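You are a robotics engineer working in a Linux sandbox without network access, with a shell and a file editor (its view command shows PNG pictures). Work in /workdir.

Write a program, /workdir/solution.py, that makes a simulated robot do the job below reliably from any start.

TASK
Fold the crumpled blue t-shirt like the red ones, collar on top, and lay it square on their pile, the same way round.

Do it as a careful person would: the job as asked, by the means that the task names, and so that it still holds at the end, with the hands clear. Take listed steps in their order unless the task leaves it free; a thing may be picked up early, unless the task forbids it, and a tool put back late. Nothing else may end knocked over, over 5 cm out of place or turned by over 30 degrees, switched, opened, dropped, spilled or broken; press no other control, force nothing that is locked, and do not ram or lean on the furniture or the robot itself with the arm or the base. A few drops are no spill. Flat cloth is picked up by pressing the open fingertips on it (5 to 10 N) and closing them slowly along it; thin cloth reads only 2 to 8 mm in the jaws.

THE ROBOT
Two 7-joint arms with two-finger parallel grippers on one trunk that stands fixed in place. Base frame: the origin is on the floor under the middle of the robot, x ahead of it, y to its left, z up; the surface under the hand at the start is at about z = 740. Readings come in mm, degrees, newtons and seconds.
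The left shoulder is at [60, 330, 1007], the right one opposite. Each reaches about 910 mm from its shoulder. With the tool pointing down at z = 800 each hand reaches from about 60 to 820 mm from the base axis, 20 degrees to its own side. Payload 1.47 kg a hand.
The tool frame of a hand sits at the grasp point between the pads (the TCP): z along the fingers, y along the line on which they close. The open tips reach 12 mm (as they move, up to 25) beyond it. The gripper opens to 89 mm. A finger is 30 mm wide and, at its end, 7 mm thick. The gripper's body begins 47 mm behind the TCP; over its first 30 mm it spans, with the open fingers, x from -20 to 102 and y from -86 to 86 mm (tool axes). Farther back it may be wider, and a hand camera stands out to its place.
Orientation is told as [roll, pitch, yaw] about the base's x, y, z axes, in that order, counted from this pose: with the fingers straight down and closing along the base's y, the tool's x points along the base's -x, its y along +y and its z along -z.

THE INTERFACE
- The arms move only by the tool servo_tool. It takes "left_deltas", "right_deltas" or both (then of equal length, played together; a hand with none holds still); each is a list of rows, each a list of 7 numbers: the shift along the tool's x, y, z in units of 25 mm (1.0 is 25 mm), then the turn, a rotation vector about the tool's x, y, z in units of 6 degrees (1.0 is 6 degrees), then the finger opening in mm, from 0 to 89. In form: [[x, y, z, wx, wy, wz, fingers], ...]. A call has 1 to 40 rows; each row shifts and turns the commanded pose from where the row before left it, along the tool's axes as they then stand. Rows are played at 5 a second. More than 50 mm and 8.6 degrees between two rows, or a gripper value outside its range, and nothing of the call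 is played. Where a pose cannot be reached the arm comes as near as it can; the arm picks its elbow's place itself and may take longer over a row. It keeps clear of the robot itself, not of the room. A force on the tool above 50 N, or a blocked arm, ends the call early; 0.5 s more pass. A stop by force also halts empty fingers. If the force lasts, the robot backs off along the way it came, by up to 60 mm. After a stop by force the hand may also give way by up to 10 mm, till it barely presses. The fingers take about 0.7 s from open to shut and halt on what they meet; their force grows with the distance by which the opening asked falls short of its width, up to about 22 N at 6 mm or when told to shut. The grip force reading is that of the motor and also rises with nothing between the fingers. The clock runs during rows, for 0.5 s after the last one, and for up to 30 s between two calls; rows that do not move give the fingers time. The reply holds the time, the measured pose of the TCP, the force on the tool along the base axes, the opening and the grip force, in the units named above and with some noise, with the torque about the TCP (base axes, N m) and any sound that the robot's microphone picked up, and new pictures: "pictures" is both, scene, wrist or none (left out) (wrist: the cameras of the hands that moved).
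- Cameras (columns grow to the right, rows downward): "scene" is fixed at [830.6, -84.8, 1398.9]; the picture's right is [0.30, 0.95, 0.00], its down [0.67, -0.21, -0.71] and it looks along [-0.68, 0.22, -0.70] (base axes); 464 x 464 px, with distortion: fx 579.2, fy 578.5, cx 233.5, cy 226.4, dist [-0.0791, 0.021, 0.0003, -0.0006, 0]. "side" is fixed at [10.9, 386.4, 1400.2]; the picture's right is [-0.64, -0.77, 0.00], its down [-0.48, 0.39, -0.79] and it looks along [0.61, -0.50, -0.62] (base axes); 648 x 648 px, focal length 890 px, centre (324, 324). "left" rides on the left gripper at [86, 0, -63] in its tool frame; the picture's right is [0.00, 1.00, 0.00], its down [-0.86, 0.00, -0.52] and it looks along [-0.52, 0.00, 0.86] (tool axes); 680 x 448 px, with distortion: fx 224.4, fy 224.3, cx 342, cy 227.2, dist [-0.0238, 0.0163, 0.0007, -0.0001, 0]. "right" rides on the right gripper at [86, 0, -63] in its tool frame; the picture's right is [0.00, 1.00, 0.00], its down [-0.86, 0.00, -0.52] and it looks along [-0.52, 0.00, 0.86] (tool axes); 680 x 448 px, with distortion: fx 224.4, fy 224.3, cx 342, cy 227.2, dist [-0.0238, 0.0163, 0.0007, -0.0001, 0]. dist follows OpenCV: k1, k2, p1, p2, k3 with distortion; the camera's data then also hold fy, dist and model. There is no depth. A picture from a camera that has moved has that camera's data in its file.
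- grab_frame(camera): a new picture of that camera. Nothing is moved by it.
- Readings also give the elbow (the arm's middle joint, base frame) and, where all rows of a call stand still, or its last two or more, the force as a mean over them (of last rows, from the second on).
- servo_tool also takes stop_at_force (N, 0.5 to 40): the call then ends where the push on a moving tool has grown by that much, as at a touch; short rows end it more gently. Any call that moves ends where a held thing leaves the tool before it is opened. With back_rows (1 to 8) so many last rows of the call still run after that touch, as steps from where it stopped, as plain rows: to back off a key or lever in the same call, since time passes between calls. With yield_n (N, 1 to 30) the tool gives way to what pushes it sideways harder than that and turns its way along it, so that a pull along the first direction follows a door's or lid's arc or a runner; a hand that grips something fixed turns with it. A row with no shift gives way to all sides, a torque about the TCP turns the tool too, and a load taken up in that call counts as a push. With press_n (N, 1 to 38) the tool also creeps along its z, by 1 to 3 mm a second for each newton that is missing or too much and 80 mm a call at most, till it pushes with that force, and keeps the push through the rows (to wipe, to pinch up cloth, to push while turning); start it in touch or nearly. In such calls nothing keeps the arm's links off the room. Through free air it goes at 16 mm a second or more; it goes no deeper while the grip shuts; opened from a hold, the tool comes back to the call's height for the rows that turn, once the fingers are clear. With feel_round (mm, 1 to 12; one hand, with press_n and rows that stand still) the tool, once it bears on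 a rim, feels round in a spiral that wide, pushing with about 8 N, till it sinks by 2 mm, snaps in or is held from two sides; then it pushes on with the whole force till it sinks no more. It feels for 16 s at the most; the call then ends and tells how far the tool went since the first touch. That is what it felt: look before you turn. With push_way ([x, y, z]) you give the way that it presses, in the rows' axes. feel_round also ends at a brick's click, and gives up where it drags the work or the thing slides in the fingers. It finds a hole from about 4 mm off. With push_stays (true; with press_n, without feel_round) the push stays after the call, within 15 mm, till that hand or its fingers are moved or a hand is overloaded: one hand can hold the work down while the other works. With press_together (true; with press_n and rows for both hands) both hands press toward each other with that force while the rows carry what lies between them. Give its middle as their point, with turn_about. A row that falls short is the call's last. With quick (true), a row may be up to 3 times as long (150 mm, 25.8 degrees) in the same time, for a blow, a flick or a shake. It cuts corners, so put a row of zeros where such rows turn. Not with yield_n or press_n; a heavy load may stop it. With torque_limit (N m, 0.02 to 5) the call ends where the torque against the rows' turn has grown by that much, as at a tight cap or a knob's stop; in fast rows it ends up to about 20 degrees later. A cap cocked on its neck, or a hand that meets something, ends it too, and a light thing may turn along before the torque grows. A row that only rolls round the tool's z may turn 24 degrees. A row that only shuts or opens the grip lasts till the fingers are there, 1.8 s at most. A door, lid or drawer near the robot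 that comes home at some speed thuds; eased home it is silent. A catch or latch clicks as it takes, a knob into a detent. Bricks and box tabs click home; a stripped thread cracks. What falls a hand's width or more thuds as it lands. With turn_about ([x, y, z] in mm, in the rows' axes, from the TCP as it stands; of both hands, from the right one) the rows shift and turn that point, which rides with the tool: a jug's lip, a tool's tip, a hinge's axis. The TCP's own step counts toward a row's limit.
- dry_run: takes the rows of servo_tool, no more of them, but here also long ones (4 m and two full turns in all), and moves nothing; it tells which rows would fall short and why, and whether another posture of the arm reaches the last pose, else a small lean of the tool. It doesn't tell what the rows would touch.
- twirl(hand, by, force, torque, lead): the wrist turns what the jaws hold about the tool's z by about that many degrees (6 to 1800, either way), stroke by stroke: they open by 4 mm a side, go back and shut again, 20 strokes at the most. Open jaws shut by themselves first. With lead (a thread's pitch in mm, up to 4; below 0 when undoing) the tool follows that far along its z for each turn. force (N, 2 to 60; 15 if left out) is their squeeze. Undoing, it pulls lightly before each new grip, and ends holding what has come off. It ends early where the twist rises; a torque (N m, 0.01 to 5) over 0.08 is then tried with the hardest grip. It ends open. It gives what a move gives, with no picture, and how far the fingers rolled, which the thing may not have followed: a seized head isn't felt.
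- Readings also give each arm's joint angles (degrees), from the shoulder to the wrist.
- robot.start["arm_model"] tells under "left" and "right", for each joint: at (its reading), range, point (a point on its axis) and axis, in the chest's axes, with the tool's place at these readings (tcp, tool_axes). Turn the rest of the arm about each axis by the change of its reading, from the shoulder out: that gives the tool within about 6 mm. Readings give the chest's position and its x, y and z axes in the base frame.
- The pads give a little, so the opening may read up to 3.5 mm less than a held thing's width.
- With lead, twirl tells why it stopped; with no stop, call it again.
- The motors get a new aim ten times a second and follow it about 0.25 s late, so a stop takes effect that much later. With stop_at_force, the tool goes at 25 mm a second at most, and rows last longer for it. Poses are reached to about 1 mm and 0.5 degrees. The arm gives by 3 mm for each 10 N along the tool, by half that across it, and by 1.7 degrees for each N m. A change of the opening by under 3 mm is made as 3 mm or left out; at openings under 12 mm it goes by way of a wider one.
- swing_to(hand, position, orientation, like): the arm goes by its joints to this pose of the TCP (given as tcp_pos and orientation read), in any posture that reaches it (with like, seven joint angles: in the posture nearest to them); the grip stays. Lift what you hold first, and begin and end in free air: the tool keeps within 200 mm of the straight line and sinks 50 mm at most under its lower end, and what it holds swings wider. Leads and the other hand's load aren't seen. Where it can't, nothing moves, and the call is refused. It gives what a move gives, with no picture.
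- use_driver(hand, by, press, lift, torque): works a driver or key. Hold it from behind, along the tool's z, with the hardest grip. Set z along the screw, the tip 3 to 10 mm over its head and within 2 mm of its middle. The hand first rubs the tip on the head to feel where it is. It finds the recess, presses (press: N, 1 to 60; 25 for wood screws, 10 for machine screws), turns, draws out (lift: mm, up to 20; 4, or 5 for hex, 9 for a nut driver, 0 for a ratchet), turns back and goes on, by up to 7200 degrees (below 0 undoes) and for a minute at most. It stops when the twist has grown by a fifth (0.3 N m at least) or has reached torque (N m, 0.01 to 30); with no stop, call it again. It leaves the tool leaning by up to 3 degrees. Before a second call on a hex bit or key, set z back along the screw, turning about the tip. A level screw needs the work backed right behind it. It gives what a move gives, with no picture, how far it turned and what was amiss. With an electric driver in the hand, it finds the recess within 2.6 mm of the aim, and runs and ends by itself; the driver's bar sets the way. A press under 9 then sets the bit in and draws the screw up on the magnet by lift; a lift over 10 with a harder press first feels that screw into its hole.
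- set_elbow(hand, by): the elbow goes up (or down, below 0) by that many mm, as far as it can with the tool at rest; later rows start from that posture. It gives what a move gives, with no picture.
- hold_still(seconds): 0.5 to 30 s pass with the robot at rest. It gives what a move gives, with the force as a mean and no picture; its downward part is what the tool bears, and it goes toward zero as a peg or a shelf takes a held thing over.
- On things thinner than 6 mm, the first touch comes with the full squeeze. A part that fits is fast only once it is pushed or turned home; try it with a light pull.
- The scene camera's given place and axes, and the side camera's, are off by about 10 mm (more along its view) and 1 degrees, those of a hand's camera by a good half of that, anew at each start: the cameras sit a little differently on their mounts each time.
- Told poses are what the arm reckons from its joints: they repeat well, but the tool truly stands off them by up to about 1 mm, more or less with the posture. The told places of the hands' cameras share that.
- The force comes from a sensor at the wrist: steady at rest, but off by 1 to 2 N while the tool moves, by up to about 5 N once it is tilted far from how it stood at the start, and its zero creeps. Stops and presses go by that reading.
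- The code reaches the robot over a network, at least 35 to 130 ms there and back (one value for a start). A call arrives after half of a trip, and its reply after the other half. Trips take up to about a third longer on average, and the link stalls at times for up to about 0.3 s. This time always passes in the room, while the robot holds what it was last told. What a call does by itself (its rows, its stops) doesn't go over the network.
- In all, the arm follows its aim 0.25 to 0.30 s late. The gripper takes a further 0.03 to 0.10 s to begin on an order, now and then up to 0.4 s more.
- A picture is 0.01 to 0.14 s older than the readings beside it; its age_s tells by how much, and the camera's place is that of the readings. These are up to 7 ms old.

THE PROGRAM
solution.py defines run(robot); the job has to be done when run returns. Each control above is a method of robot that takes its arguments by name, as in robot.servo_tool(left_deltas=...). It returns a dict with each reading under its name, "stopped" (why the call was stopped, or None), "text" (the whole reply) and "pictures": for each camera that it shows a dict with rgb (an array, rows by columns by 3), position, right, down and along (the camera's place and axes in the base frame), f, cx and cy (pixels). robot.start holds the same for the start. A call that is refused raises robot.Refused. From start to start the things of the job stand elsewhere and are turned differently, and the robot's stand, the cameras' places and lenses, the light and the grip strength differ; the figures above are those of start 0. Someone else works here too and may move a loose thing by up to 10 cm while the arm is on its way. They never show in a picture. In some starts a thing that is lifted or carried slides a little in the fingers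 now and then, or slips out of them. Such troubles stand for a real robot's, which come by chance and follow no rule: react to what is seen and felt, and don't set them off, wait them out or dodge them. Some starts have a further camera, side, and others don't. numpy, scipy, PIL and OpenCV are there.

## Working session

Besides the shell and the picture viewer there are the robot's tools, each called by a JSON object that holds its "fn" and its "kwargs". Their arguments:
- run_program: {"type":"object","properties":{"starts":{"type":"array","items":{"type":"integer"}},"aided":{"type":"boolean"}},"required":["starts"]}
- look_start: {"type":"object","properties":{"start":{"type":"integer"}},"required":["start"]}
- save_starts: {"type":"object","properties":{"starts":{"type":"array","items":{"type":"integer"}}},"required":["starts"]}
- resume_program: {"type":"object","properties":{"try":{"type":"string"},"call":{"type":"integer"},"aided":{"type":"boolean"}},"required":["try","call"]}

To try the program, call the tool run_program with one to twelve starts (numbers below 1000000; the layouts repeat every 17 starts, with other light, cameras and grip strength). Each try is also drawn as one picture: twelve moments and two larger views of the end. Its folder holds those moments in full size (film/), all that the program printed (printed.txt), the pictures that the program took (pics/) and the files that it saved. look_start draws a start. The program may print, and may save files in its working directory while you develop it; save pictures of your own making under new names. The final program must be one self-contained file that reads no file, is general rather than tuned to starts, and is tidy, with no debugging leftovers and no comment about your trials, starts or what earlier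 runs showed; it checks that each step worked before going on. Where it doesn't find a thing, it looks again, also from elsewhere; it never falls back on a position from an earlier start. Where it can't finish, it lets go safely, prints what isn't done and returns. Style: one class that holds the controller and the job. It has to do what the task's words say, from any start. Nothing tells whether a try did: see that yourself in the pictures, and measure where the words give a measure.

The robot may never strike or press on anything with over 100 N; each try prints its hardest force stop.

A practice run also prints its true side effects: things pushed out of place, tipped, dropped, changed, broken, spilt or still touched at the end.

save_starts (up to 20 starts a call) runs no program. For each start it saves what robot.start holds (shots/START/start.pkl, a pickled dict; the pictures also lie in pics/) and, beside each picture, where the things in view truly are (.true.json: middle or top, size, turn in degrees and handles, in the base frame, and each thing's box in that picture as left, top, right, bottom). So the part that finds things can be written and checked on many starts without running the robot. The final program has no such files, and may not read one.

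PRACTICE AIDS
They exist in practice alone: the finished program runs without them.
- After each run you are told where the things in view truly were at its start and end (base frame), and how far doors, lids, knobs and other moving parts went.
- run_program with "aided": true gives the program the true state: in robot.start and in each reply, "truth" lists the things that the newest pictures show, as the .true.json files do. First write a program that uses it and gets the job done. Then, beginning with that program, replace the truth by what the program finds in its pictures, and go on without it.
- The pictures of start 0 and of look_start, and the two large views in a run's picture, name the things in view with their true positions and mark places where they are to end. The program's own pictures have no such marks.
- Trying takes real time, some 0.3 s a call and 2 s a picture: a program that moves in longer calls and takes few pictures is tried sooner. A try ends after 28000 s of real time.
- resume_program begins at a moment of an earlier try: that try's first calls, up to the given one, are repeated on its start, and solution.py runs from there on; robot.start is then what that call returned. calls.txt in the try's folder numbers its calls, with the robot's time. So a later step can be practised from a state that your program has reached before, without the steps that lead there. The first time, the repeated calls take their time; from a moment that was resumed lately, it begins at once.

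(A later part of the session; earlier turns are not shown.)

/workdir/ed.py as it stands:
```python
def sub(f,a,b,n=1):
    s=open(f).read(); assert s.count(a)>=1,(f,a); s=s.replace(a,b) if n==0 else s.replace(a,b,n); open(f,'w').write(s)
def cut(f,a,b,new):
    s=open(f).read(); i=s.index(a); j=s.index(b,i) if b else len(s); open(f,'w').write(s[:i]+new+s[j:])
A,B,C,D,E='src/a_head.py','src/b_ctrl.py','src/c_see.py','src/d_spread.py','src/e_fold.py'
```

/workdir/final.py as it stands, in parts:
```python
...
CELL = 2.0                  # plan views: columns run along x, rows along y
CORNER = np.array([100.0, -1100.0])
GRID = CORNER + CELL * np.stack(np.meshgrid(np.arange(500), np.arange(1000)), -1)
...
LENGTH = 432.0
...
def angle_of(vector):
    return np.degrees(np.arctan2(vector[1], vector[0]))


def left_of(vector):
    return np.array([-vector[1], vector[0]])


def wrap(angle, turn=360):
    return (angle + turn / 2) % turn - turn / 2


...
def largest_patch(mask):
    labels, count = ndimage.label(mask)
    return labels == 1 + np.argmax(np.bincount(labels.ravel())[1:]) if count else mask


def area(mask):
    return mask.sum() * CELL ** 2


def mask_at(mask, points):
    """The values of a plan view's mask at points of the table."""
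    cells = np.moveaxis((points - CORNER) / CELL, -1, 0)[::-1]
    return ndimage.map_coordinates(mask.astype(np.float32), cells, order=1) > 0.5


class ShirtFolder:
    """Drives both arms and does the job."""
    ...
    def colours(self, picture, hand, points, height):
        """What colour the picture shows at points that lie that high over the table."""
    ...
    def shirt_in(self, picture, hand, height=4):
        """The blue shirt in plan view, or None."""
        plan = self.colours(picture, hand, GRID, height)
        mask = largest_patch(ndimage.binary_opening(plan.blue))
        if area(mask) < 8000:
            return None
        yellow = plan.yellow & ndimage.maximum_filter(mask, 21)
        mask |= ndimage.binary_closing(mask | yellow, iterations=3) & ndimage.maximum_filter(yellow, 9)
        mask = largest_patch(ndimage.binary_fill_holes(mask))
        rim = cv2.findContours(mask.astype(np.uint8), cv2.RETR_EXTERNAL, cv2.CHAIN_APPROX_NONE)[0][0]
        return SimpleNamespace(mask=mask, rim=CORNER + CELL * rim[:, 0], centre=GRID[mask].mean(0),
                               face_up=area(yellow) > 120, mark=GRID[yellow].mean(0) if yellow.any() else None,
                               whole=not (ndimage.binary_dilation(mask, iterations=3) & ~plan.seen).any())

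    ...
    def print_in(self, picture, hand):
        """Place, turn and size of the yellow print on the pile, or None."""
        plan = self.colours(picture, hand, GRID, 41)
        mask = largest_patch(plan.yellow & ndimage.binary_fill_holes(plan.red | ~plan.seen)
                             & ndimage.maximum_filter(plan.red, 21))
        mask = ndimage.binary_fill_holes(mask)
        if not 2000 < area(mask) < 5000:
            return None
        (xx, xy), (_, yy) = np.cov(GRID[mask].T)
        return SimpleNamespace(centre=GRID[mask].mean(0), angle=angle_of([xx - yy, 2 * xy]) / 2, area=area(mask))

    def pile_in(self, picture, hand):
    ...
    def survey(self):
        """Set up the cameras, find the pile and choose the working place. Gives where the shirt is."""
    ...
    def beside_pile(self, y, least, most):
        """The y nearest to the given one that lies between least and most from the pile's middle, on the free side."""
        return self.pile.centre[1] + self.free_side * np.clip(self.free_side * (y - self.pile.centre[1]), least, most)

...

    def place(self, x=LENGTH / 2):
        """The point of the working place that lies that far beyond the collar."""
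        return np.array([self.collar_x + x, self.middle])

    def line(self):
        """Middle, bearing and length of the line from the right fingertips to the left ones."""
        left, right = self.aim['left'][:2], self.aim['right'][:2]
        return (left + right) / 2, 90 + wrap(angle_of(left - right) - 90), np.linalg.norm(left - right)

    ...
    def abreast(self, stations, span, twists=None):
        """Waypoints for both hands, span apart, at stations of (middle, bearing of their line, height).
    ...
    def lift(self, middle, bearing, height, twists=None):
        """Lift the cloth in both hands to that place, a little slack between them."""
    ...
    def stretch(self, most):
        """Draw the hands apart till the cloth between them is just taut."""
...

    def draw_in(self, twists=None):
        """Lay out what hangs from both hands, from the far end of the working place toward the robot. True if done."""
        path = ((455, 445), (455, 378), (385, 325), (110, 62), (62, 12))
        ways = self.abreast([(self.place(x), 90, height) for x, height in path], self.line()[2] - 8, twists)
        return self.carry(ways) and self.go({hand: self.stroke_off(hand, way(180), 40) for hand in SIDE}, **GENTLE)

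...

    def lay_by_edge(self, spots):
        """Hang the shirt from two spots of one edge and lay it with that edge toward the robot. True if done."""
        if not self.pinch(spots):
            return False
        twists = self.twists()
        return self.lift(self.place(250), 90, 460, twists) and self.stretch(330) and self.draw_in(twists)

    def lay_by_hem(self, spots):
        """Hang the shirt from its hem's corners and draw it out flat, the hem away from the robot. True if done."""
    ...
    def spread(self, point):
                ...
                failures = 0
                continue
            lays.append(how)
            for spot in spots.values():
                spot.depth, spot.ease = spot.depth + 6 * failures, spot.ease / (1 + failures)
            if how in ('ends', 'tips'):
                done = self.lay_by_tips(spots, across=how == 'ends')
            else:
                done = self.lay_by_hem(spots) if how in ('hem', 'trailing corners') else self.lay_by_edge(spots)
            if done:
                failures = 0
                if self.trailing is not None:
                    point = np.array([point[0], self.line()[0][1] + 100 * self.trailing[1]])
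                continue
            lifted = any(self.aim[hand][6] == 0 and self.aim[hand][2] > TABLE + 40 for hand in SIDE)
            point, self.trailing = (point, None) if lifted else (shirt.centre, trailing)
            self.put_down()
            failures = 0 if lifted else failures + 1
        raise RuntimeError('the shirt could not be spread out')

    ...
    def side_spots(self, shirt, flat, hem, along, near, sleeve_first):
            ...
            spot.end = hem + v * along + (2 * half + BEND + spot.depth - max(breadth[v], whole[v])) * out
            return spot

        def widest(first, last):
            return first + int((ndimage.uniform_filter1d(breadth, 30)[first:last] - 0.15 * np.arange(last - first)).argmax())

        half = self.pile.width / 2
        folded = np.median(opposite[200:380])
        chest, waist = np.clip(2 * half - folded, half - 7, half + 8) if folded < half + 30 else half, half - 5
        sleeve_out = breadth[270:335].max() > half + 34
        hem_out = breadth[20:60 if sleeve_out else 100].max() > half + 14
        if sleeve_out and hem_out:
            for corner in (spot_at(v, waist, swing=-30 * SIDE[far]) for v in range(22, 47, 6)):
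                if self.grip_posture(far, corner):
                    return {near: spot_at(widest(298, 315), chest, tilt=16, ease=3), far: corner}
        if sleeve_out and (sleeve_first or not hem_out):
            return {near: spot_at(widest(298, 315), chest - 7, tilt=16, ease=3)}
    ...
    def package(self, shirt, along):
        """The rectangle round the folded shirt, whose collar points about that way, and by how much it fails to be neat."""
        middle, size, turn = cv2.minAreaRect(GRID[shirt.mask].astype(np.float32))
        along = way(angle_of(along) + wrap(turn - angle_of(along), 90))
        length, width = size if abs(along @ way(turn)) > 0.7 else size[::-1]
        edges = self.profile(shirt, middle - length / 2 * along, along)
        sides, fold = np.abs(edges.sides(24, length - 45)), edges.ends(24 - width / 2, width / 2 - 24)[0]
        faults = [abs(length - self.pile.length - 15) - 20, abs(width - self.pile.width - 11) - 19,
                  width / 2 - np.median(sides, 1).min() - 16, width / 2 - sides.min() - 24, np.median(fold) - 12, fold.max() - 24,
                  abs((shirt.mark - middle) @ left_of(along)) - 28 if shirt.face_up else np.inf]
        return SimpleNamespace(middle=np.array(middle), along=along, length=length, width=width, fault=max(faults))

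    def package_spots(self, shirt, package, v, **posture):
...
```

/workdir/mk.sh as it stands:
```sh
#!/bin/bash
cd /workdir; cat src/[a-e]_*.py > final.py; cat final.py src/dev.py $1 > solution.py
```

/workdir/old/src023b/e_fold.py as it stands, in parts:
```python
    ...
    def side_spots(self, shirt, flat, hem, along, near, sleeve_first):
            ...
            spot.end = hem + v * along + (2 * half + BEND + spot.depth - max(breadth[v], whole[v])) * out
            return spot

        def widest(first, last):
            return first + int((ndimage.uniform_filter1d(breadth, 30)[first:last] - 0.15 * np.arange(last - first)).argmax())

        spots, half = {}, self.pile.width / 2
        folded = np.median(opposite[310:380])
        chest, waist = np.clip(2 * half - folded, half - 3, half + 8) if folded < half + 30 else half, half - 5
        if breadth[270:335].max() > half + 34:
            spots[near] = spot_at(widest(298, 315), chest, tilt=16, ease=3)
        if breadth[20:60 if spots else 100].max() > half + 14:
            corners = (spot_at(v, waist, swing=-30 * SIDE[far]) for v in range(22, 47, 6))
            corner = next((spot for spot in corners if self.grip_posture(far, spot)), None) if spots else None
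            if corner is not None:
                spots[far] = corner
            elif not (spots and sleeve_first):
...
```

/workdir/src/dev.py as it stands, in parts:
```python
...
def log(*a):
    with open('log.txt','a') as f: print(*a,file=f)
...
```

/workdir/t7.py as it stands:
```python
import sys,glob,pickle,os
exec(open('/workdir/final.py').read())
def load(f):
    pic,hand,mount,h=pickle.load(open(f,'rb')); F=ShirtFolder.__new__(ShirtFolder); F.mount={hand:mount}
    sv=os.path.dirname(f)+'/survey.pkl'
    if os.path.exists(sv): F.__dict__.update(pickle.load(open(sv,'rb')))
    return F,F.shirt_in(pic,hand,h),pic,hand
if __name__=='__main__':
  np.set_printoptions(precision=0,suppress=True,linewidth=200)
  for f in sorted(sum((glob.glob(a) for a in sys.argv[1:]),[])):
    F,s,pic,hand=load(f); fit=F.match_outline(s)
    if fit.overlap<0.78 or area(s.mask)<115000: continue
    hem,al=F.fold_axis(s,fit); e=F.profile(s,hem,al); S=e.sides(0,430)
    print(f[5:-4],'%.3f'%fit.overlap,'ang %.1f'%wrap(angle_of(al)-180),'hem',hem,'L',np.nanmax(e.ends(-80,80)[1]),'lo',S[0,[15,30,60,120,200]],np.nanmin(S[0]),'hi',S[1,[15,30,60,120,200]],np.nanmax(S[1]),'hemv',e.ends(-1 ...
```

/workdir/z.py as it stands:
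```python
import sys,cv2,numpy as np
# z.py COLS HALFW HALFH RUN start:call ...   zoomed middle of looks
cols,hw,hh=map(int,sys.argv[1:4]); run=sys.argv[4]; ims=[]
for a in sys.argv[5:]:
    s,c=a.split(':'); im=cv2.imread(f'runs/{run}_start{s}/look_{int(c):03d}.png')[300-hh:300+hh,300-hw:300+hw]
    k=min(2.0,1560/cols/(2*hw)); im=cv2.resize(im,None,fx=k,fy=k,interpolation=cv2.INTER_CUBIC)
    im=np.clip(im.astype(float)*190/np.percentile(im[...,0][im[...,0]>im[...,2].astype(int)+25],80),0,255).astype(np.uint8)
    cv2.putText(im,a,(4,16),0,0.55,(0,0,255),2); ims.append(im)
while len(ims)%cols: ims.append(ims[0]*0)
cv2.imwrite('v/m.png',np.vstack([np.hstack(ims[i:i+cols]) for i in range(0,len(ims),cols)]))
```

```bash
cd /workdir; python3 z.py 7 270 280 024 819:95 819:106 819:117 819:120 819:133 819:145 819:157 844:101 844:112 844:124 844:136 844:147 832:95 832:105 830:123 830:137 830:148 830:160 817:90 817:101 817:112 821:97 821:110 821:124 821:135 821:149 821:163 817:124; grep -E "= (shirt|match_outline|next_lay)" runs/024_start8{19,44,30}/log.txt | cut -c14-170 | awk '{print}' | grep -A200 -E "shirt (95|101|123) " | grep -v "^--" | uniq | head -90
```

```text
t819/log.txt:  = shirt 95 (centre=494,-266 face_up=False whole=True) area 54280.0
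t819/log.txt:  = match_outline (overlap=0.378 hem=471,-50.2 along=0.105,-0.995)
t819/log.txt:  = next_lay [trailing corners l:(edge=522,-124 out=0.707,0.707) r:(edge=631,-343 out=0.707,-0.707)]
t819/log.txt:  = match_outline (overlap=0.378 hem=471,-50.2 along=0.105,-0.995)
t819/log.txt:  = shirt 106 (centre=648,-268 face_up=True whole=True) area 59340.0
t819/log.txt:  = match_outline (overlap=0.414 hem=671,-32.3 along=-0.105,-0.995)
t819/log.txt:  = next_lay [ends l:(edge=762,-100 out=0.644,0.765) r:(edge=486,-371 out=-0.853,-0.522)]
t819/log.txt:  = match_outline (overlap=0.414 hem=671,-32.3 along=-0.105,-0.995)
t819/log.txt:  = shirt 117 (centre=525,-238 face_up=False whole=True) area 111080.0
t819/log.txt:  = match_outline (overlap=0.773 hem=530,-449 along=-0.108,0.994)
t819/log.txt:  = next_lay [flank l:(edge=697,-109 out=0.994,0.108) r:(edge=676,-408 out=0.994,0.108)]
t819/log.txt:  = match_outline (overlap=0.773 hem=530,-449 along=-0.108,0.994)
t819/log.txt:  = shirt 120 (centre=526,-238 face_up=False whole=True) area 111052.0
t819/log.txt:  = match_outline (overlap=0.768 hem=531,-448 along=-0.106,0.994)
t819/log.txt:  = next_lay [shoulders l:(edge=613,-46.1 out=-0.106,0.994) r:(edge=410,-26.6 out=-0.106,0.994)]
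t819/log.txt:  = shirt 133 (centre=600,-252 face_up=False whole=True) area 114640.0
t819/log.txt:  = match_outline (overlap=0.794 hem=814,-221 along=-0.982,-0.19)
t819/log.txt:  = next_lay [hem l:(edge=783,-110 out=0.56,0.829) r:(edge=815,-330 out=0.829,-0.56)]
t819/log.txt:  = match_outline (overlap=0.794 hem=814,-221 along=-0.982,-0.19)
t819/log.txt:  = shirt 145 (centre=567,-261 face_up=False whole=True) area 109292.0
t819/log.txt:  = match_outline (overlap=0.76 hem=777,-253 along=-0.997,-0.0741)
t819/log.txt:  = next_lay [flank l:(edge=445,-99.1 out=-0.0741,0.997) r:(edge=743,-133 out=-0.0741,0.997)]
t819/log.txt:  = match_outline (overlap=0.76 hem=777,-253 along=-0.997,-0.0741)
t819/log.txt:  = shirt 157 (centre=566,-229 face_up=True whole=True) area 128512.0
t819/log.txt:  = match_outline (overlap=0.878 hem=493,-444 along=0.319,0.948)
t819/log.txt:  = next_lay [shoulders l:(edge=501,-28.4 out=0.319,0.948) r:(edge=738,-108 out=0.319,0.948)]
t819/log.txt:  = match_outline (overlap=0.878 hem=493,-444 along=0.319,0.948)
t844/log.txt:  = shirt 4 (centre=589,-15.9 face_up=False whole=True) area 33040.0
t844/log.txt:  = match_outline (overlap=0.228 hem=372,-15.9 along=1,0)
t844/log.txt:  = next_lay [ends l:(edge=592,118 out=0.026,1) r:(edge=656,-136 out=0.49,-0.872)]
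t844/log.txt:  = match_outline (overlap=0.228 hem=372,-15.9 along=1,0)
t844/log.txt:  = shirt 14 (centre=593,255 face_up=False whole=True) area 77124.0
t844/log.txt:  = match_outline (overlap=0.538 hem=695,85.3 along=-0.422,0.907)
t844/log.txt:  = next_lay [trailing corners l:(edge=772,136 out=0.707,-0.707) r:(edge=554,92.4 out=-0.707,-0.707)]
t844/log.txt:  = match_outline (overlap=0.538 hem=695,85.3 along=-0.422,0.907)
t844/log.txt:  = shirt 27 (centre=617,-9.43 face_up=False whole=True) area 132996.0
t844/log.txt:  = match_outline (overlap=0.914 hem=831,2.89 along=-0.999,-0.0405)
t844/log.txt:  = next_lay [shoulders l:(edge=444,112 out=-0.999,-0.0405) r:(edge=440,-138 out=-0.999,-0.0405)]
t844/log.txt:  = shirt 40 (centre=623,2.51 face_up=False whole=True) area 138636.0
t844/log.txt:  = match_outline (overlap=0.941 hem=838,7.34 along=-1,-0.0135)
t844/log.txt:  = next_lay [hem l:(edge=834,158 out=0.697,0.717) r:(edge=836,-142 out=0.717,-0.697)]
t844/log.txt:  = match_outline (overlap=0.941 hem=838,7.34 along=-1,-0.0135)
t844/log.txt:  = shirt 54 (centre=629,43.2 face_up=False whole=True) area 105572.0
t844/log.txt:  = match_outline (overlap=0.732 hem=843,10.6 along=-1,0.0126)
t844/log.txt:  = shirt 69 (centre=633,-2.23 face_up=False whole=True) area 69916.0
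t844/log.txt:  = match_outline (overlap=0.484 hem=844,-21.2 along=-0.998,0.0599)
t844/log.txt:  = shirt 77 (centre=628,-2.8 face_up=False whole=True) area 67488.0
t844/log.txt:  = match_outline (overlap=0.473 hem=845,-14.5 along=-0.999,0.0455)
t844/log.txt:  = shirt 89 (centre=602,-6.07 face_up=True whole=True) area 35476.0
t844/log.txt:  = shirt 101 (centre=501,-8.93 face_up=False whole=True) area 37640.0
t844/log.txt:  = match_outline (overlap=0.262 hem=285,-8.93 along=1,0)
t844/log.txt:  = next_lay [ends l:(edge=393,77.1 out=-0.79,0.614) r:(edge=612,-89.4 out=0.825,-0.565)]
t844/log.txt:  = match_outline (overlap=0.262 hem=285,-8.93 along=1,0)
t844/log.txt:  = shirt 112 (centre=564,-9.3 face_up=True whole=True) area 83760.0
t844/log.txt:  = match_outline (overlap=0.582 hem=548,-209 along=0.0368,0.999)
t844/log.txt:  = next_lay [tips l:(edge=446,182 out=-0.524,0.852) r:(edge=410,-175 out=-0.7,-0.714)]
t844/log.txt:  = match_outline (overlap=0.582 hem=548,-209 along=0.0368,0.999)
t844/log.txt:  = shirt 124 (centre=584,21.3 face_up=True whole=True) area 115852.0
t844/log.txt:  = match_outline (overlap=0.803 hem=604,-179 along=-0.165,0.986)
t844/log.txt:  = next_lay [flank l:(edge=753,170 out=0.986,0.165) r:(edge=754,-129 out=0.986,0.165)]
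t844/log.txt:  = match_outline (overlap=0.803 hem=604,-179 along=-0.165,0.986)
t844/log.txt:  = shirt 136 (centre=618,-2.56 face_up=False whole=True) area 131048.0
t844/log.txt:  = match_outline (overlap=0.887 hem=566,-214 along=0.25,0.968)
t844/log.txt:  = next_lay [flank l:(edge=425,153 out=-0.968,0.25) r:(edge=433,-153 out=-0.968,0.25)]
t844/log.txt:  = match_outline (overlap=0.887 hem=566,-214 along=0.25,0.968)
t844/log.txt:  = shirt 147 (centre=627,-8.63 face_up=False whole=True) area 132280.0
t844/log.txt:  = match_outline (overlap=0.887 hem=572,-214 along=0.274,0.962)
t844/log.txt:  = next_lay [tips l:(edge=440,-174 out=-0.756,-0.654) r:(edge=732,-232 out=0.426,-0.905)]
t844/log.txt:  = match_outline (overlap=0.887 hem=572,-214 along=0.274,0.962)
t830/log.txt:  = shirt 4 (centre=598,-118 face_up=False whole=True) area 34000.0
t830/log.txt:  = match_outline (overlap=0.237 hem=381,-118 along=1,0)
t830/log.txt:  = next_lay [ends l:(edge=548,8.19 out=-0.368,0.93) r:(edge=708,-202 out=0.783,-0.623)]
t830/log.txt:  = match_outline (overlap=0.237 hem=381,-118 along=1,0)
t830/log.txt:  = shirt 14 (centre=538,253 face_up=False whole=True) area 81132.0
t830/log.txt:  = match_outline (overlap=0.568 hem=621,65.8 along=-0.353,0.936)
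t830/log.txt:  = next_lay [trailing corners l:(edge=729,117 out=0.707,-0.707) r:(edge=493,83.2 out=-0.707,-0.707)]
t830/log.txt:  = match_outline (overlap=0.568 hem=621,65.8 along=-0.353,0.936)
t830/log.txt:  = shirt 25 (centre=561,4.02 face_up=False whole=True) area 128304.0
t830/log.txt:  = match_outline (overlap=0.888 hem=775,1.85 along=-1,0.000589)
t830/log.txt:  = next_lay [shoulders l:(edge=387,127 out=-1,0.000589) r:(edge=378,-123 out=-1,0.000589)]
t830/log.txt:  = shirt 38 (centre=582,9.67 face_up=False whole=True) area 133200.0
t830/log.txt:  = match_outline (overlap=0.914 hem=803,7.04 along=-1,-0.00295)
t830/log.txt:  = next_lay [hem l:(edge=786,160 out=0.705,0.709) r:(edge=798,-116 out=0.709,-0.705)]
t830/log.txt:  = match_outline (overlap=0.914 hem=803,7.04 along=-1,-0.00295)
t830/log.txt:  = shirt 50 (centre=559,-4.91 face_up=False whole=True) area 129516.0
t830/log.txt:  = match_outline (overlap=0.887 hem=773,-14.7 along=-0.999,0.0518)
t830/log.txt:  = next_lay [shoulders l:(edge=377,131 out=-0.999,0.0518) r:(edge=363,-119 out=-0.999,0.0518)]
t830/log.txt:  = match_outline (overlap=0.887 hem=773,-14.7 along=-0.999,0.0518)
t830/log.txt:  = shirt 64 (centre=586,4.74 face_up=False whole=True) area 139088.0
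t830/log.txt:  = match_outline (overlap=0.943 hem=801,12 along=-1,-0.0301)
```

View /workdir/v/m.png

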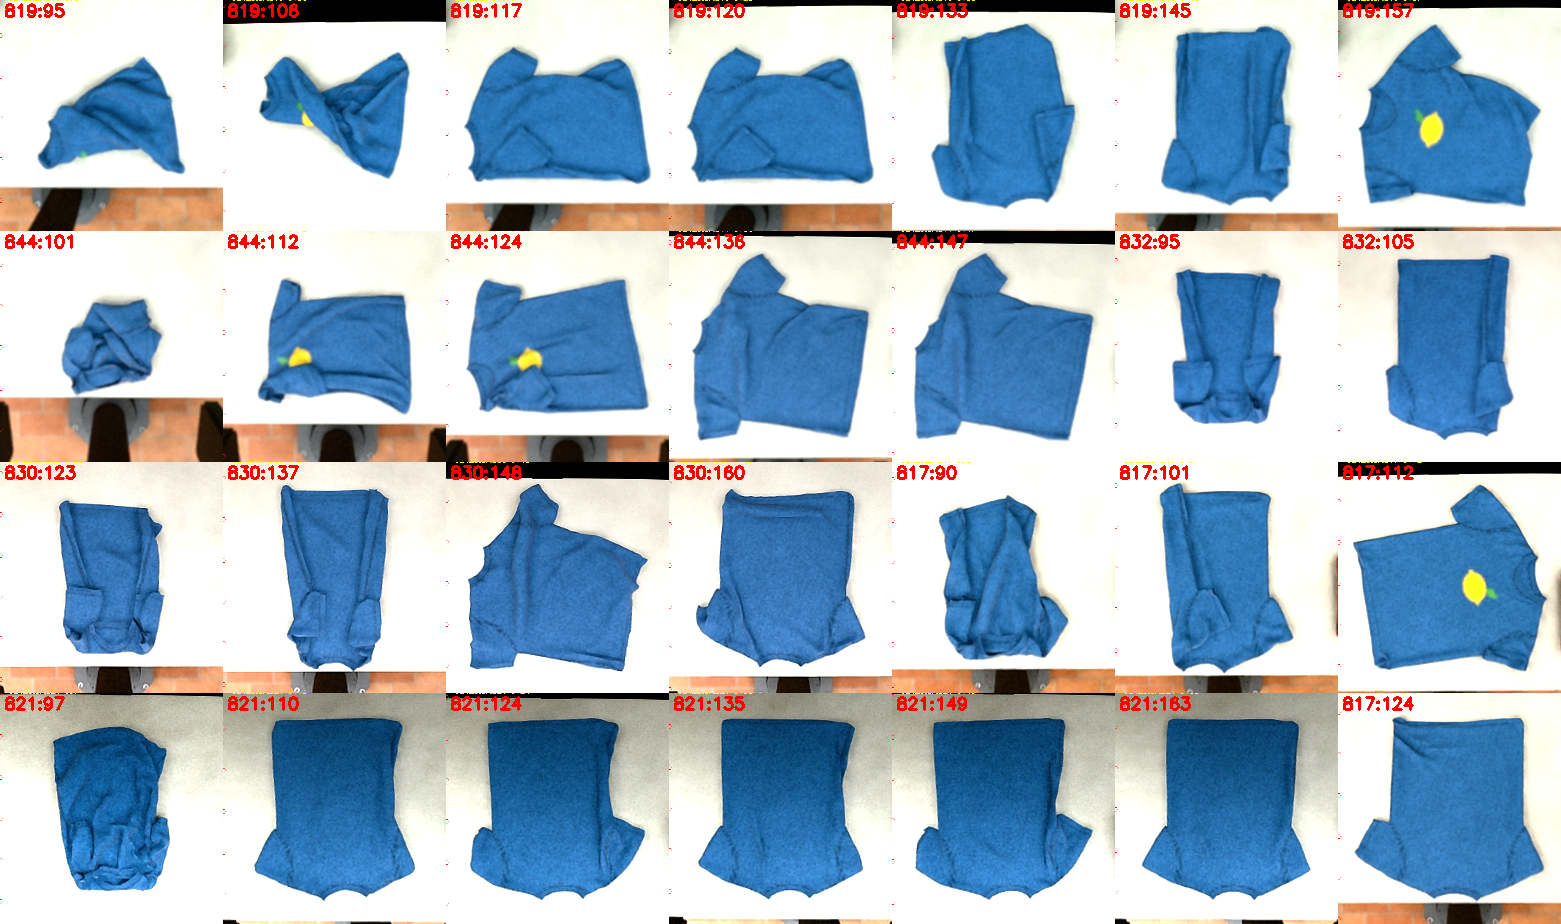

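```bash
cd /workdir; nproc; for r in 022 024; do for d in runs/${r}_start*; do grep -oE "^[0-9]+ t=[0-9.]+ re=[0-9]+" $d/log.txt | awk -v d=${d##*start} '{split($2,a,"=");split($3,b,"="); if(a[2]>100&&!p){p=1;r1=b[2]/a[2]} if(a[2]>200&&!q){q=1;t2=a[2];e2=b[2]} t=a[2];e=b[2]} END{printf "%s t=%d re=%d early %.1f late %.1f | ", d,t,e,r1,(e-e2)/(t-t2+1e-9)}'; done; echo; done; K="P M Pup Mup up back" python3 mock.py 11 9 1 14 3 0
```

```text
2
750 t=244 re=2270 early 10.9 late 9.5 | 751 t=284 re=2402 early 10.2 late 8.5 | 752 t=237 re=2193 early 10.0 late 11.9 | 755 t=301 re=2618 early 11.1 late 8.0 | 759 t=300 re=2614 early 9.6 late 7.5 | 761 t=301 re=2856 early 11.1 late 8.9 | 766 t=236 re=2113 early 10.0 late 10.9 | 771 t=240 re=2366 early 11.0 late 12.5 | 775 t=254 re=2271 early 10.8 late 8.9 | 777 t=252 re=2393 early 11.1 late 10.0 | 780 t=227 re=2148 early 10.0 late 13.3 | 781 t=252 re=2301 early 9.6 late 10.7 | 
817 t=365 re=3478 early 12.3 late 8.6 | 819 t=422 re=3914 early 12.6 late 8.2 | 821 t=416 re=3908 early 12.8 late 8.2 | 823 t=319 re=3340 early 12.7 late 10.5 | 824 t=282 re=3258 early 13.7 late 11.8 | 825 t=338 re=3556 early 14.2 late 9.3 | 827 t=339 re=3308 early 13.0 late 9.1 | 829 t=415 re=3821 early 12.4 late 8.4 | 830 t=421 re=3994 early 13.5 late 8.0 | 832 t=369 re=3796 early 13.8 late 9.6 | 842 t=417 re=3894 early 12.5 late 9.1 | 844 t=421 re=4160 early 13.1 late 9.6 | 
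P 11 flank True 0.97 ['799,161', '869,-134'] ['left lean>50', 'right lean>50'] 90
P 9 shoulders True 0.97 ['467,19', '717,19'] ['right far640', 'right lean>50', 'right twist-150'] 37
P 1 flank True 0.96 ['749,197', '819,-98'] [] 84
P 14 hem True 0.97 ['437,183', '748,184'] ['right lean>50'] 96
P 3 hem True 0.96 ['440,-32', '750,-32'] [] 42
P 0 hem True 0.96 ['380,270', '690,270'] ['right lean>50'] 106
M 11 flank True 0.96 ['868,135', '799,-160'] ['left lean>50', 'right lean>50'] 90
M 9 hem True 0.97 ['748,54', '438,54'] [] 37
M 1 hem True 0.97 ['748,-146', '436,-144'] ['left lean>50'] 88
M 14 hem True 0.97 ['748,-184', '437,-183'] ['left lean>50'] 96
M 3 shoulders True 0.96 ['720,3', '470,3'] ['left lean>50', 'left twist140'] 29
M 0 hem True 0.96 ['690,-96', '380,-96'] [] 82
Pup 11 flank True 0.97 ['799,161', '869,-134'] ['left lean>50', 'right lean>50'] 90
Pup 9 shoulders True 0.97 ['717,19', '467,19'] ['right lean>50'] 23
Pup 1 flank True 0.96 ['749,197', '819,-98'] [] 84
Pup 14 shoulders True 0.97 ['717,-219', '467,-218'] [] -9
Pup 3 hem True 0.96 ['750,-32', '440,-32'] [] 54
Pup 0 shoulders True 0.96 ['660,-131', '410,-132'] [] 48
Mup 11 flank True 0.96 ['868,135', '799,-160'] ['left lean>50', 'right lean>50'] 90
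Mup 9 hem True 0.97 ['438,54', '748,54'] [] 59
Mup 1 hem True 0.97 ['436,-144', '748,-145'] [] -10
Mup 14 shoulders True 0.97 ['468,219', '718,218'] [] -9
Mup 3 shoulders True 0.96 ['470,3', '720,3'] ['left lean>50'] 24
Mup 0 hem True 0.96 ['380,-96', '690,-96'] [] 15
up 11 tips True 0.96 ['833,154', '834,-154'] ['left lean>50', 'right lean>50'] 56
up 9 flank True 0.97 ['761,80', '466,10'] ['right lean>50'] 70
up 1 flank True 0.97 ['464,264', '759,195'] ['right lean>50'] 87
up 14 flank True 0.97 ['760,-157', '465,-226'] [] 41
up 3 flank True 0.96 ['466,11', '761,-58'] ['left lean>50'] 76
up 0 flank True 0.97 ['701,-71', '406,-140'] [] 114
back 11 flank True 0.96 ['723,226', '428,157'] ['left lean>50', 'right lean>50'] 38
back 9 flank True 0.96 ['379,79', '674,10'] ['right lean>50'] 102
back 1 flank True 0.97 ['671,264', '376,195'] [] 45
back 14 flank True 0.96 ['674,226', '379,158'] [] 58
back 3 flank True 0.96 ['675,11', '380,-58'] ['left lean>50'] 102
back 0 flank True 0.97 ['320,-71', '615,-139'] [] 102
```

```bash
cd /workdir; cat > e17.py <<'EOF'
from ed import *
# sideways lays end nearer to both hands
cut(D,"    def place(self","    def line(self)",'''    def place(self, x=LENGTH / 2, sideways=False):
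        """The point of the working place that lies that far beyond the collar.

        A shirt that is laid sideways is set off, so that one of its ends comes between the arms.
        """
        return np.array([self.collar_x + x, self.beside_pile(140 * self.free_side, 382, 510) if sideways else self.middle])

''')
sub(D,"def draw_in(self, twists=None):","def draw_in(self, twists=None, sideways=False):")
sub(D,"ways = self.abreast([(self.place(x), 90, height) for x, height in path], self.line()[2] - 8, twists)","ways = self.abreast([(self.place(x, sideways), 90, height) for x, height in path], self.line()[2] - 8, twists)")
sub(D,"def lay_by_edge(self, spots):","def lay_by_edge(self, spots, sideways=False):")
sub(D,"self.lift(self.place(250), 90, 460, twists) and self.stretch(330) and self.draw_in(twists)","self.lift(self.place(250, sideways), 90, 460, twists) and self.stretch(330) and self.draw_in(twists, sideways)")
sub(D,"""            else:
                done = self.lay_by_hem(spots) if how in ('hem', 'trailing corners') else self.lay_by_edge(spots)
            if done:
                failures = 0
                if self.trailing is not None:
                    point = np.array([point[0], self.line()[0][1] + 100 * self.trailing[1]])
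                continue
""","""            elif how in ('hem', 'trailing corners'):
                done = self.lay_by_hem(spots)
            else:
                done = self.lay_by_edge(spots, sideways=how != 'shoulders')
            if done:
                failures = 0
                point[1] = self.line()[0][1] + (0 if self.trailing is None else 100 * self.trailing[1])
                continue
""")
sub(E,"half - 7, half + 8","half - 3, half + 8")
# print of the blue shirt
sub(A,"def mask_at(",'''def blot(mask):
    """Middle, turn of the long axis and area of a plan view's mask."""
    (xx, xy), (_, yy) = np.cov(GRID[mask].T)
    return SimpleNamespace(centre=GRID[mask].mean(0), angle=angle_of([xx - yy, 2 * xy]) / 2, area=area(mask))


def mask_at(''')
sub(C,"""        if not 2000 < area(mask) < 5000:
            return None
        (xx, xy), (_, yy) = np.cov(GRID[mask].T)
        return SimpleNamespace(centre=GRID[mask].mean(0), angle=angle_of([xx - yy, 2 * xy]) / 2, area=area(mask))
""","""        return blot(mask) if 2000 < area(mask) < 5000 else None
""")
sub(C,"""        return SimpleNamespace(mask=mask, rim=CORNER + CELL * rim[:, 0], centre=GRID[mask].mean(0),
                               face_up=area(yellow) > 120, mark=GRID[yellow].mean(0) if yellow.any() else None,
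""","""        face_up = area(yellow) > 120
        return SimpleNamespace(mask=mask, rim=CORNER + CELL * rim[:, 0], centre=GRID[mask].mean(0),
                               face_up=face_up, mark=blot(largest_patch(plan.yellow & mask)) if face_up else None,
""")
sub(E,"""np.median(fold) - 12, fold.max() - 24,
                  abs((shirt.mark - middle) @ left_of(along)) - 28 if shirt.face_up else np.inf]
""","""np.median(fold) - 12, fold.max() - 24]
        if shirt.face_up:
            slant = wrap(shirt.mark.angle - angle_of(along) - self.pile.mark.angle + self.pile.angle, 180)
            faults += [abs((shirt.mark.centre - middle) @ left_of(along)) - 28, abs(slant) - 20]
""")
sub(E,"length=length, width=width, fault=max(faults))","length=length, width=width,\n                               fault=max(faults) if shirt.face_up else np.inf)")
EOF
python3 e17.py; ./mk.sh
cat > t25.py <<'EOF'
from t7 import *
import re
for run in sys.argv[1:]:
  for d in sorted(glob.glob(f'runs/{run}_start*')):
    L=open(d+'/log.txt').read(); out=''
    for m in re.finditer(r'= shirt (\d+)(?:(?!= shirt).)*?= package \(middle=\S+ along=(\S+)',L,re.S):
        n=int(m.group(1)); F,s,pic,hand=load(f'{d}/look_{n:03d}.pkl'); p=F.package(s,np.array(eval(m.group(2))))
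        out+=' | %d %.0fx%.0f f%.1f'%(n,p.length,p.width,p.fault)+(' slant %.0f area %.2f off %.0f'%(wrap(s.mark.angle-angle_of(p.along)-F.pile.mark.angle+F.pile.angle,180),s.mark.area/F.pile.mark.area,(s.mark.centre-p.middle)@left_of(p.along)) if s.face_up else '')
    if out: print(run,d.split('start')[1],'%.1f'%wrap(F.pile.mark.angle-F.pile.angle-90,180),out)
EOF
python3 t25.py 021 022 023 024
```

```text
021 717 6.1  | 85 199x198 f9.7 slant 9 area 0.55 off 8
021 722 4.3  | 84 218x186 f-6.8 slant 6 area 0.67 off 0 | 100 218x186 f-7.0 slant -0 area 0.68 off -6
021 723 6.2  | 87 211x184 f0.1 slant 10 area 0.60 off 1 | 104 211x198 f0.4 slant -2 area 0.68 off 5
021 725 4.5  | 99 218x212 f6.0 slant 6 area 0.60 off 15
021 729 5.8  | 86 212x208 f2.0 slant 15 area 0.61 off -2 | 107 255x210 f40.8 slant 4 area 0.70 off -8
021 734 5.4  | 75 216x192 f-5.0 slant -5 area 0.65 off 9 | 100 218x192 f-6.7 slant -10 area 0.65 off 7 | 106 219x192 f-8.0 slant -9 area 0.65 off 7
021 736 3.6  | 81 223x186 f-8.1 slant 9 area 0.68 off 2 | 103 216x188 f-7.2 slant 2 area 0.69 off -1
021 740 7.1  | 94 238x192 f9.4 slant 29 area 0.53 off 6 | 113 226x190 f-5.7 slant 14 area 0.62 off 7
021 742 3.7  | 96 215x195 f-4.0 slant -4 area 0.72 off 6 | 110 216x192 f-5.5 slant -0 area 0.73 off 5
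021 745 7.1  | 83 224x181 f-11.0 slant 2 area 0.66 off 7 | 100 226x184 f-9.8 slant -2 area 0.64 off 5
022 750 7.6  | 83 229x183 f-10.3 slant -4 area 0.70 off 7 | 102 229x179 f-9.0 slant -2 area 0.65 off 8
022 751 6.3  | 84 223x204 f-3.8 slant -1 area 0.66 off 13 | 108 220x202 f-4.2 slant -0 area 0.64 off 12 | 114 223x202 f-6.1 slant -0 area 0.66 off 13
022 752 6.0  | 80 232x186 f-6.8 slant -5 area 0.69 off 6 | 97 224x186 f-10.0 slant -3 area 0.68 off 7
022 761 6.1  | 88 232x198 f4.1 slant 5 area 0.64 off -2
022 766 4.7  | 78 216x180 f-4.8 slant -4 area 0.64 off 4 | 97 220x187 f-4.7 slant -5 area 0.65 off 6
022 771 5.1  | 84 234x176 f-8.0 slant 7 area 0.64 off 4 | 100 223x183 f-3.6 slant 3 area 0.61 off 6
022 775 5.7  | 84 229x180 f-9.0 slant -5 area 0.67 off 16 | 104 220x178 f-9.3 slant -5 area 0.64 off 14
022 777 4.5  | 87 222x169 f-0.7 slant -0 area 0.65 off 10 | 103 224x172 f-4.0 slant -2 area 0.66 off 10
022 780 6.2  | 82 234x172 f-1.9 slant 10 area 0.74 off 9 | 99 216x172 f-2.0 slant 7 area 0.66 off 6
022 781 4.9  | 79 215x181 f-6.2 slant 4 area 0.68 off 12 | 96 213x178 f-4.2 slant -1 area 0.66 off 10
023 782 5.7  | 87 230x199 f-9.3 slant 8 area 0.68 off 4
023 785 5.7  | 87 218x188 f-7.0 slant -9 area 0.70 off -3
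023 787 3.8  | 81 234x196 f-0.4 slant 20 area 0.61 off 6
023 790 21.3  | 94 230x203 f1.4 slant -1 area 0.57 off -2
023 791 5.7  | 79 240x218 f10.0 slant 14 area 0.62 off 1
023 795 6.3  | 88 224x186 f-10.0 slant 9 area 0.66 off -1
023 796 5.6  | 99 216x188 f-6.7 slant 5 area 0.60 off 4
023 801 6.1  | 91 225x184 f-11.0 slant -2 area 0.73 off 11 | 110 218x184 f-9.0 slant 1 area 0.63 off 8
023 802 5.7  | 88 230x190 f-10.0 slant -3 area 0.68 off 8 | 113 225x195 f-9.0 slant -4 area 0.67 off 7
023 806 4.7  | 84 213x166 f2.1 slant 3 area 0.69 off 6
023 810 5.4  | 86 218x214 f10.0 slant -3 area 0.48 off 1
024 817 6.0  | 77 223x200 f0.8 slant 5 area 0.67 off 26
024 819 5.0  | 85 224x192 f0.9 slant 11 area 0.69 off 13
024 821 3.6  | 86 223x203 f0.7 slant -2 area 0.73 off -6
024 823 5.0  | 77 221x184 f-10.0 slant 3 area 0.63 off 3
024 824 6.5  | 78 222x192 f-8.0 slant 6 area 0.68 off 2
024 825 7.5  | 83 232x202 f-5.0 slant 2 area 0.71 off -3
024 827 3.6  | 88 226x182 f-10.0 slant 9 area 0.61 off -6
024 829 7.2  | 99 228x172 f-1.6 slant 2 area 0.69 off 9
024 830 5.2  | 110 222x180 f-10.0 slant -0 area 0.63 off 10
024 832 5.7  | 84 228x174 f-7.7 slant -0 area 0.69 off 4
024 842 4.9  | 100 213x179 f2.2 slant 22 area 0.53 off 9
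024 844 6.1  | 89 224x174 f-8.0 slant 3 area 0.59 off 15
```

```bash
cd /workdir; grep -E "print_in|pile_in|survey" runs/023_start790/log.txt | cut -c1-200; ls runs/023_start790/pics | head -8; python3 - <<'EOF'
import pickle
d=pickle.load(open('/workdir/runs/023_start790/survey.pkl','rb')); print(d['pile'])
EOF
```

```text
  = print_in (centre=420,-247 angle=-68.7 area=3.67e+03)
  = pile_in (centre=477,-247 angle=-9.77e-15 length=218 width=178)
survey m:135 p:(centre=477,-247 angle=-9.77e-15 length=218 width=178) t:None f:1 c:313 s:0
  = print_in (centre=425,-240 angle=-46.6 area=3.95e+03)
  = print_in (centre=419,-236 angle=-84.1 area=3.41e+03)
  = print_in (centre=420,-238 angle=-68 area=3.59e+03)
  = print_in (centre=419,-237 angle=-83.7 area=3.44e+03)
  = print_in (centre=417,-243 angle=-82.7 area=3.52e+03)
  = print_in (centre=419,-237 angle=-84 area=3.42e+03)
  = print_in (centre=419,-237 angle=-82.4 area=3.48e+03)
  = print_in (centre=424,-239 angle=-47.2 area=3.92e+03)
  = print_in (centre=424,-239 angle=-47.8 area=3.9e+03)
  = print_in (centre=421,-238 angle=-83.4 area=3.49e+03)
  = print_in (centre=419,-237 angle=-84.1 area=3.46e+03)
  = print_in (centre=424,-239 angle=-48.1 area=3.89e+03)
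  = print_in (centre=420,-238 angle=-82.7 area=3.48e+03)
  = print_in (centre=419,-237 angle=-83 area=3.45e+03)
  = print_in (centre=419,-237 angle=-83.8 area=3.43e+03)
000_left.json
000_left.png
000_right.json
000_right.png
000_scene.json
000_scene.png
000_side.json
000_side.png
namespace(centre=array([ 477.        , -247.13631407]), angle=np.float64(-9.769962616701378e-15), mark=namespace(centre=array([ 420.1134133 , -247.13631407]), angle=np.float64(-68.72582139309378), area=np.float64(3668.0)), length=218.0, width=178.0)
```

```bash
cd /workdir; cat > t26.py <<'EOF'
from t7 import *
import t7
res={k:[] for k in (0,3,5,7)}
disk=lambda r:cv2.getStructuringElement(cv2.MORPH_ELLIPSE,(2*r+1,2*r+1))
for d in sorted(glob.glob('runs/02[234]_start*')):
    row={k:[] for k in res}
    for f in sorted(glob.glob(d+'/look_*.pkl'))[:(9 if '790' in d else 3)]:
        pic,hand,mount,h=pickle.load(open(f,'rb')); F=ShirtFolder.__new__(ShirtFolder); F.mount={hand:mount}
        plan=F.colours(pic,hand,GRID,41)
        mask=largest_patch(plan.yellow & ndimage.binary_fill_holes(plan.red | ~plan.seen)& ndimage.maximum_filter(plan.red, 21)); mask=ndimage.binary_fill_holes(mask)
        if not 2900<area(mask)<5000: continue
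        for k in res:
            m=largest_patch(cv2.morphologyEx(mask.astype(np.uint8),cv2.MORPH_OPEN,disk(k))>0) if k else mask
            b=blot(m); res[k].append([wrap(b.angle-90,180),b.area]); row[k].append(round(wrap(b.angle-90,180)))
    if '790' in d: print(row)
for k,v in res.items(): print(k,np.percentile(np.array(v),[0,5,50,95,100],axis=0).T.round())
EOF
python3 t26.py
```

```text
{0: [43, 6, 22, 6, 7, 6, 8, 43, 42], 3: [45, 4, 4, 3, 4, 4, 4, 43, 42], 5: [41, 3, 4, 2, 4, 3, 4, 40, 37], 7: [9, 4, 4, 2, 4, 3, 4, 8, 10]}
0 [[-1.000e+00  1.000e+00  3.000e+00  7.000e+00  4.300e+01]
 [ 2.924e+03  3.029e+03  3.386e+03  3.577e+03  3.952e+03]]
3 [[-1.000e+00  1.000e+00  3.000e+00  5.000e+00  4.500e+01]
 [ 2.920e+03  3.017e+03  3.348e+03  3.535e+03  3.912e+03]]
5 [[-2.000e+00  1.000e+00  3.000e+00  5.000e+00  4.100e+01]
 [ 2.876e+03  2.982e+03  3.304e+03  3.491e+03  3.776e+03]]
7 [[-2.000e+00  1.000e+00  3.000e+00  6.000e+00  1.000e+01]
 [ 2.824e+03  2.935e+03  3.244e+03  3.403e+03  3.504e+03]]
```

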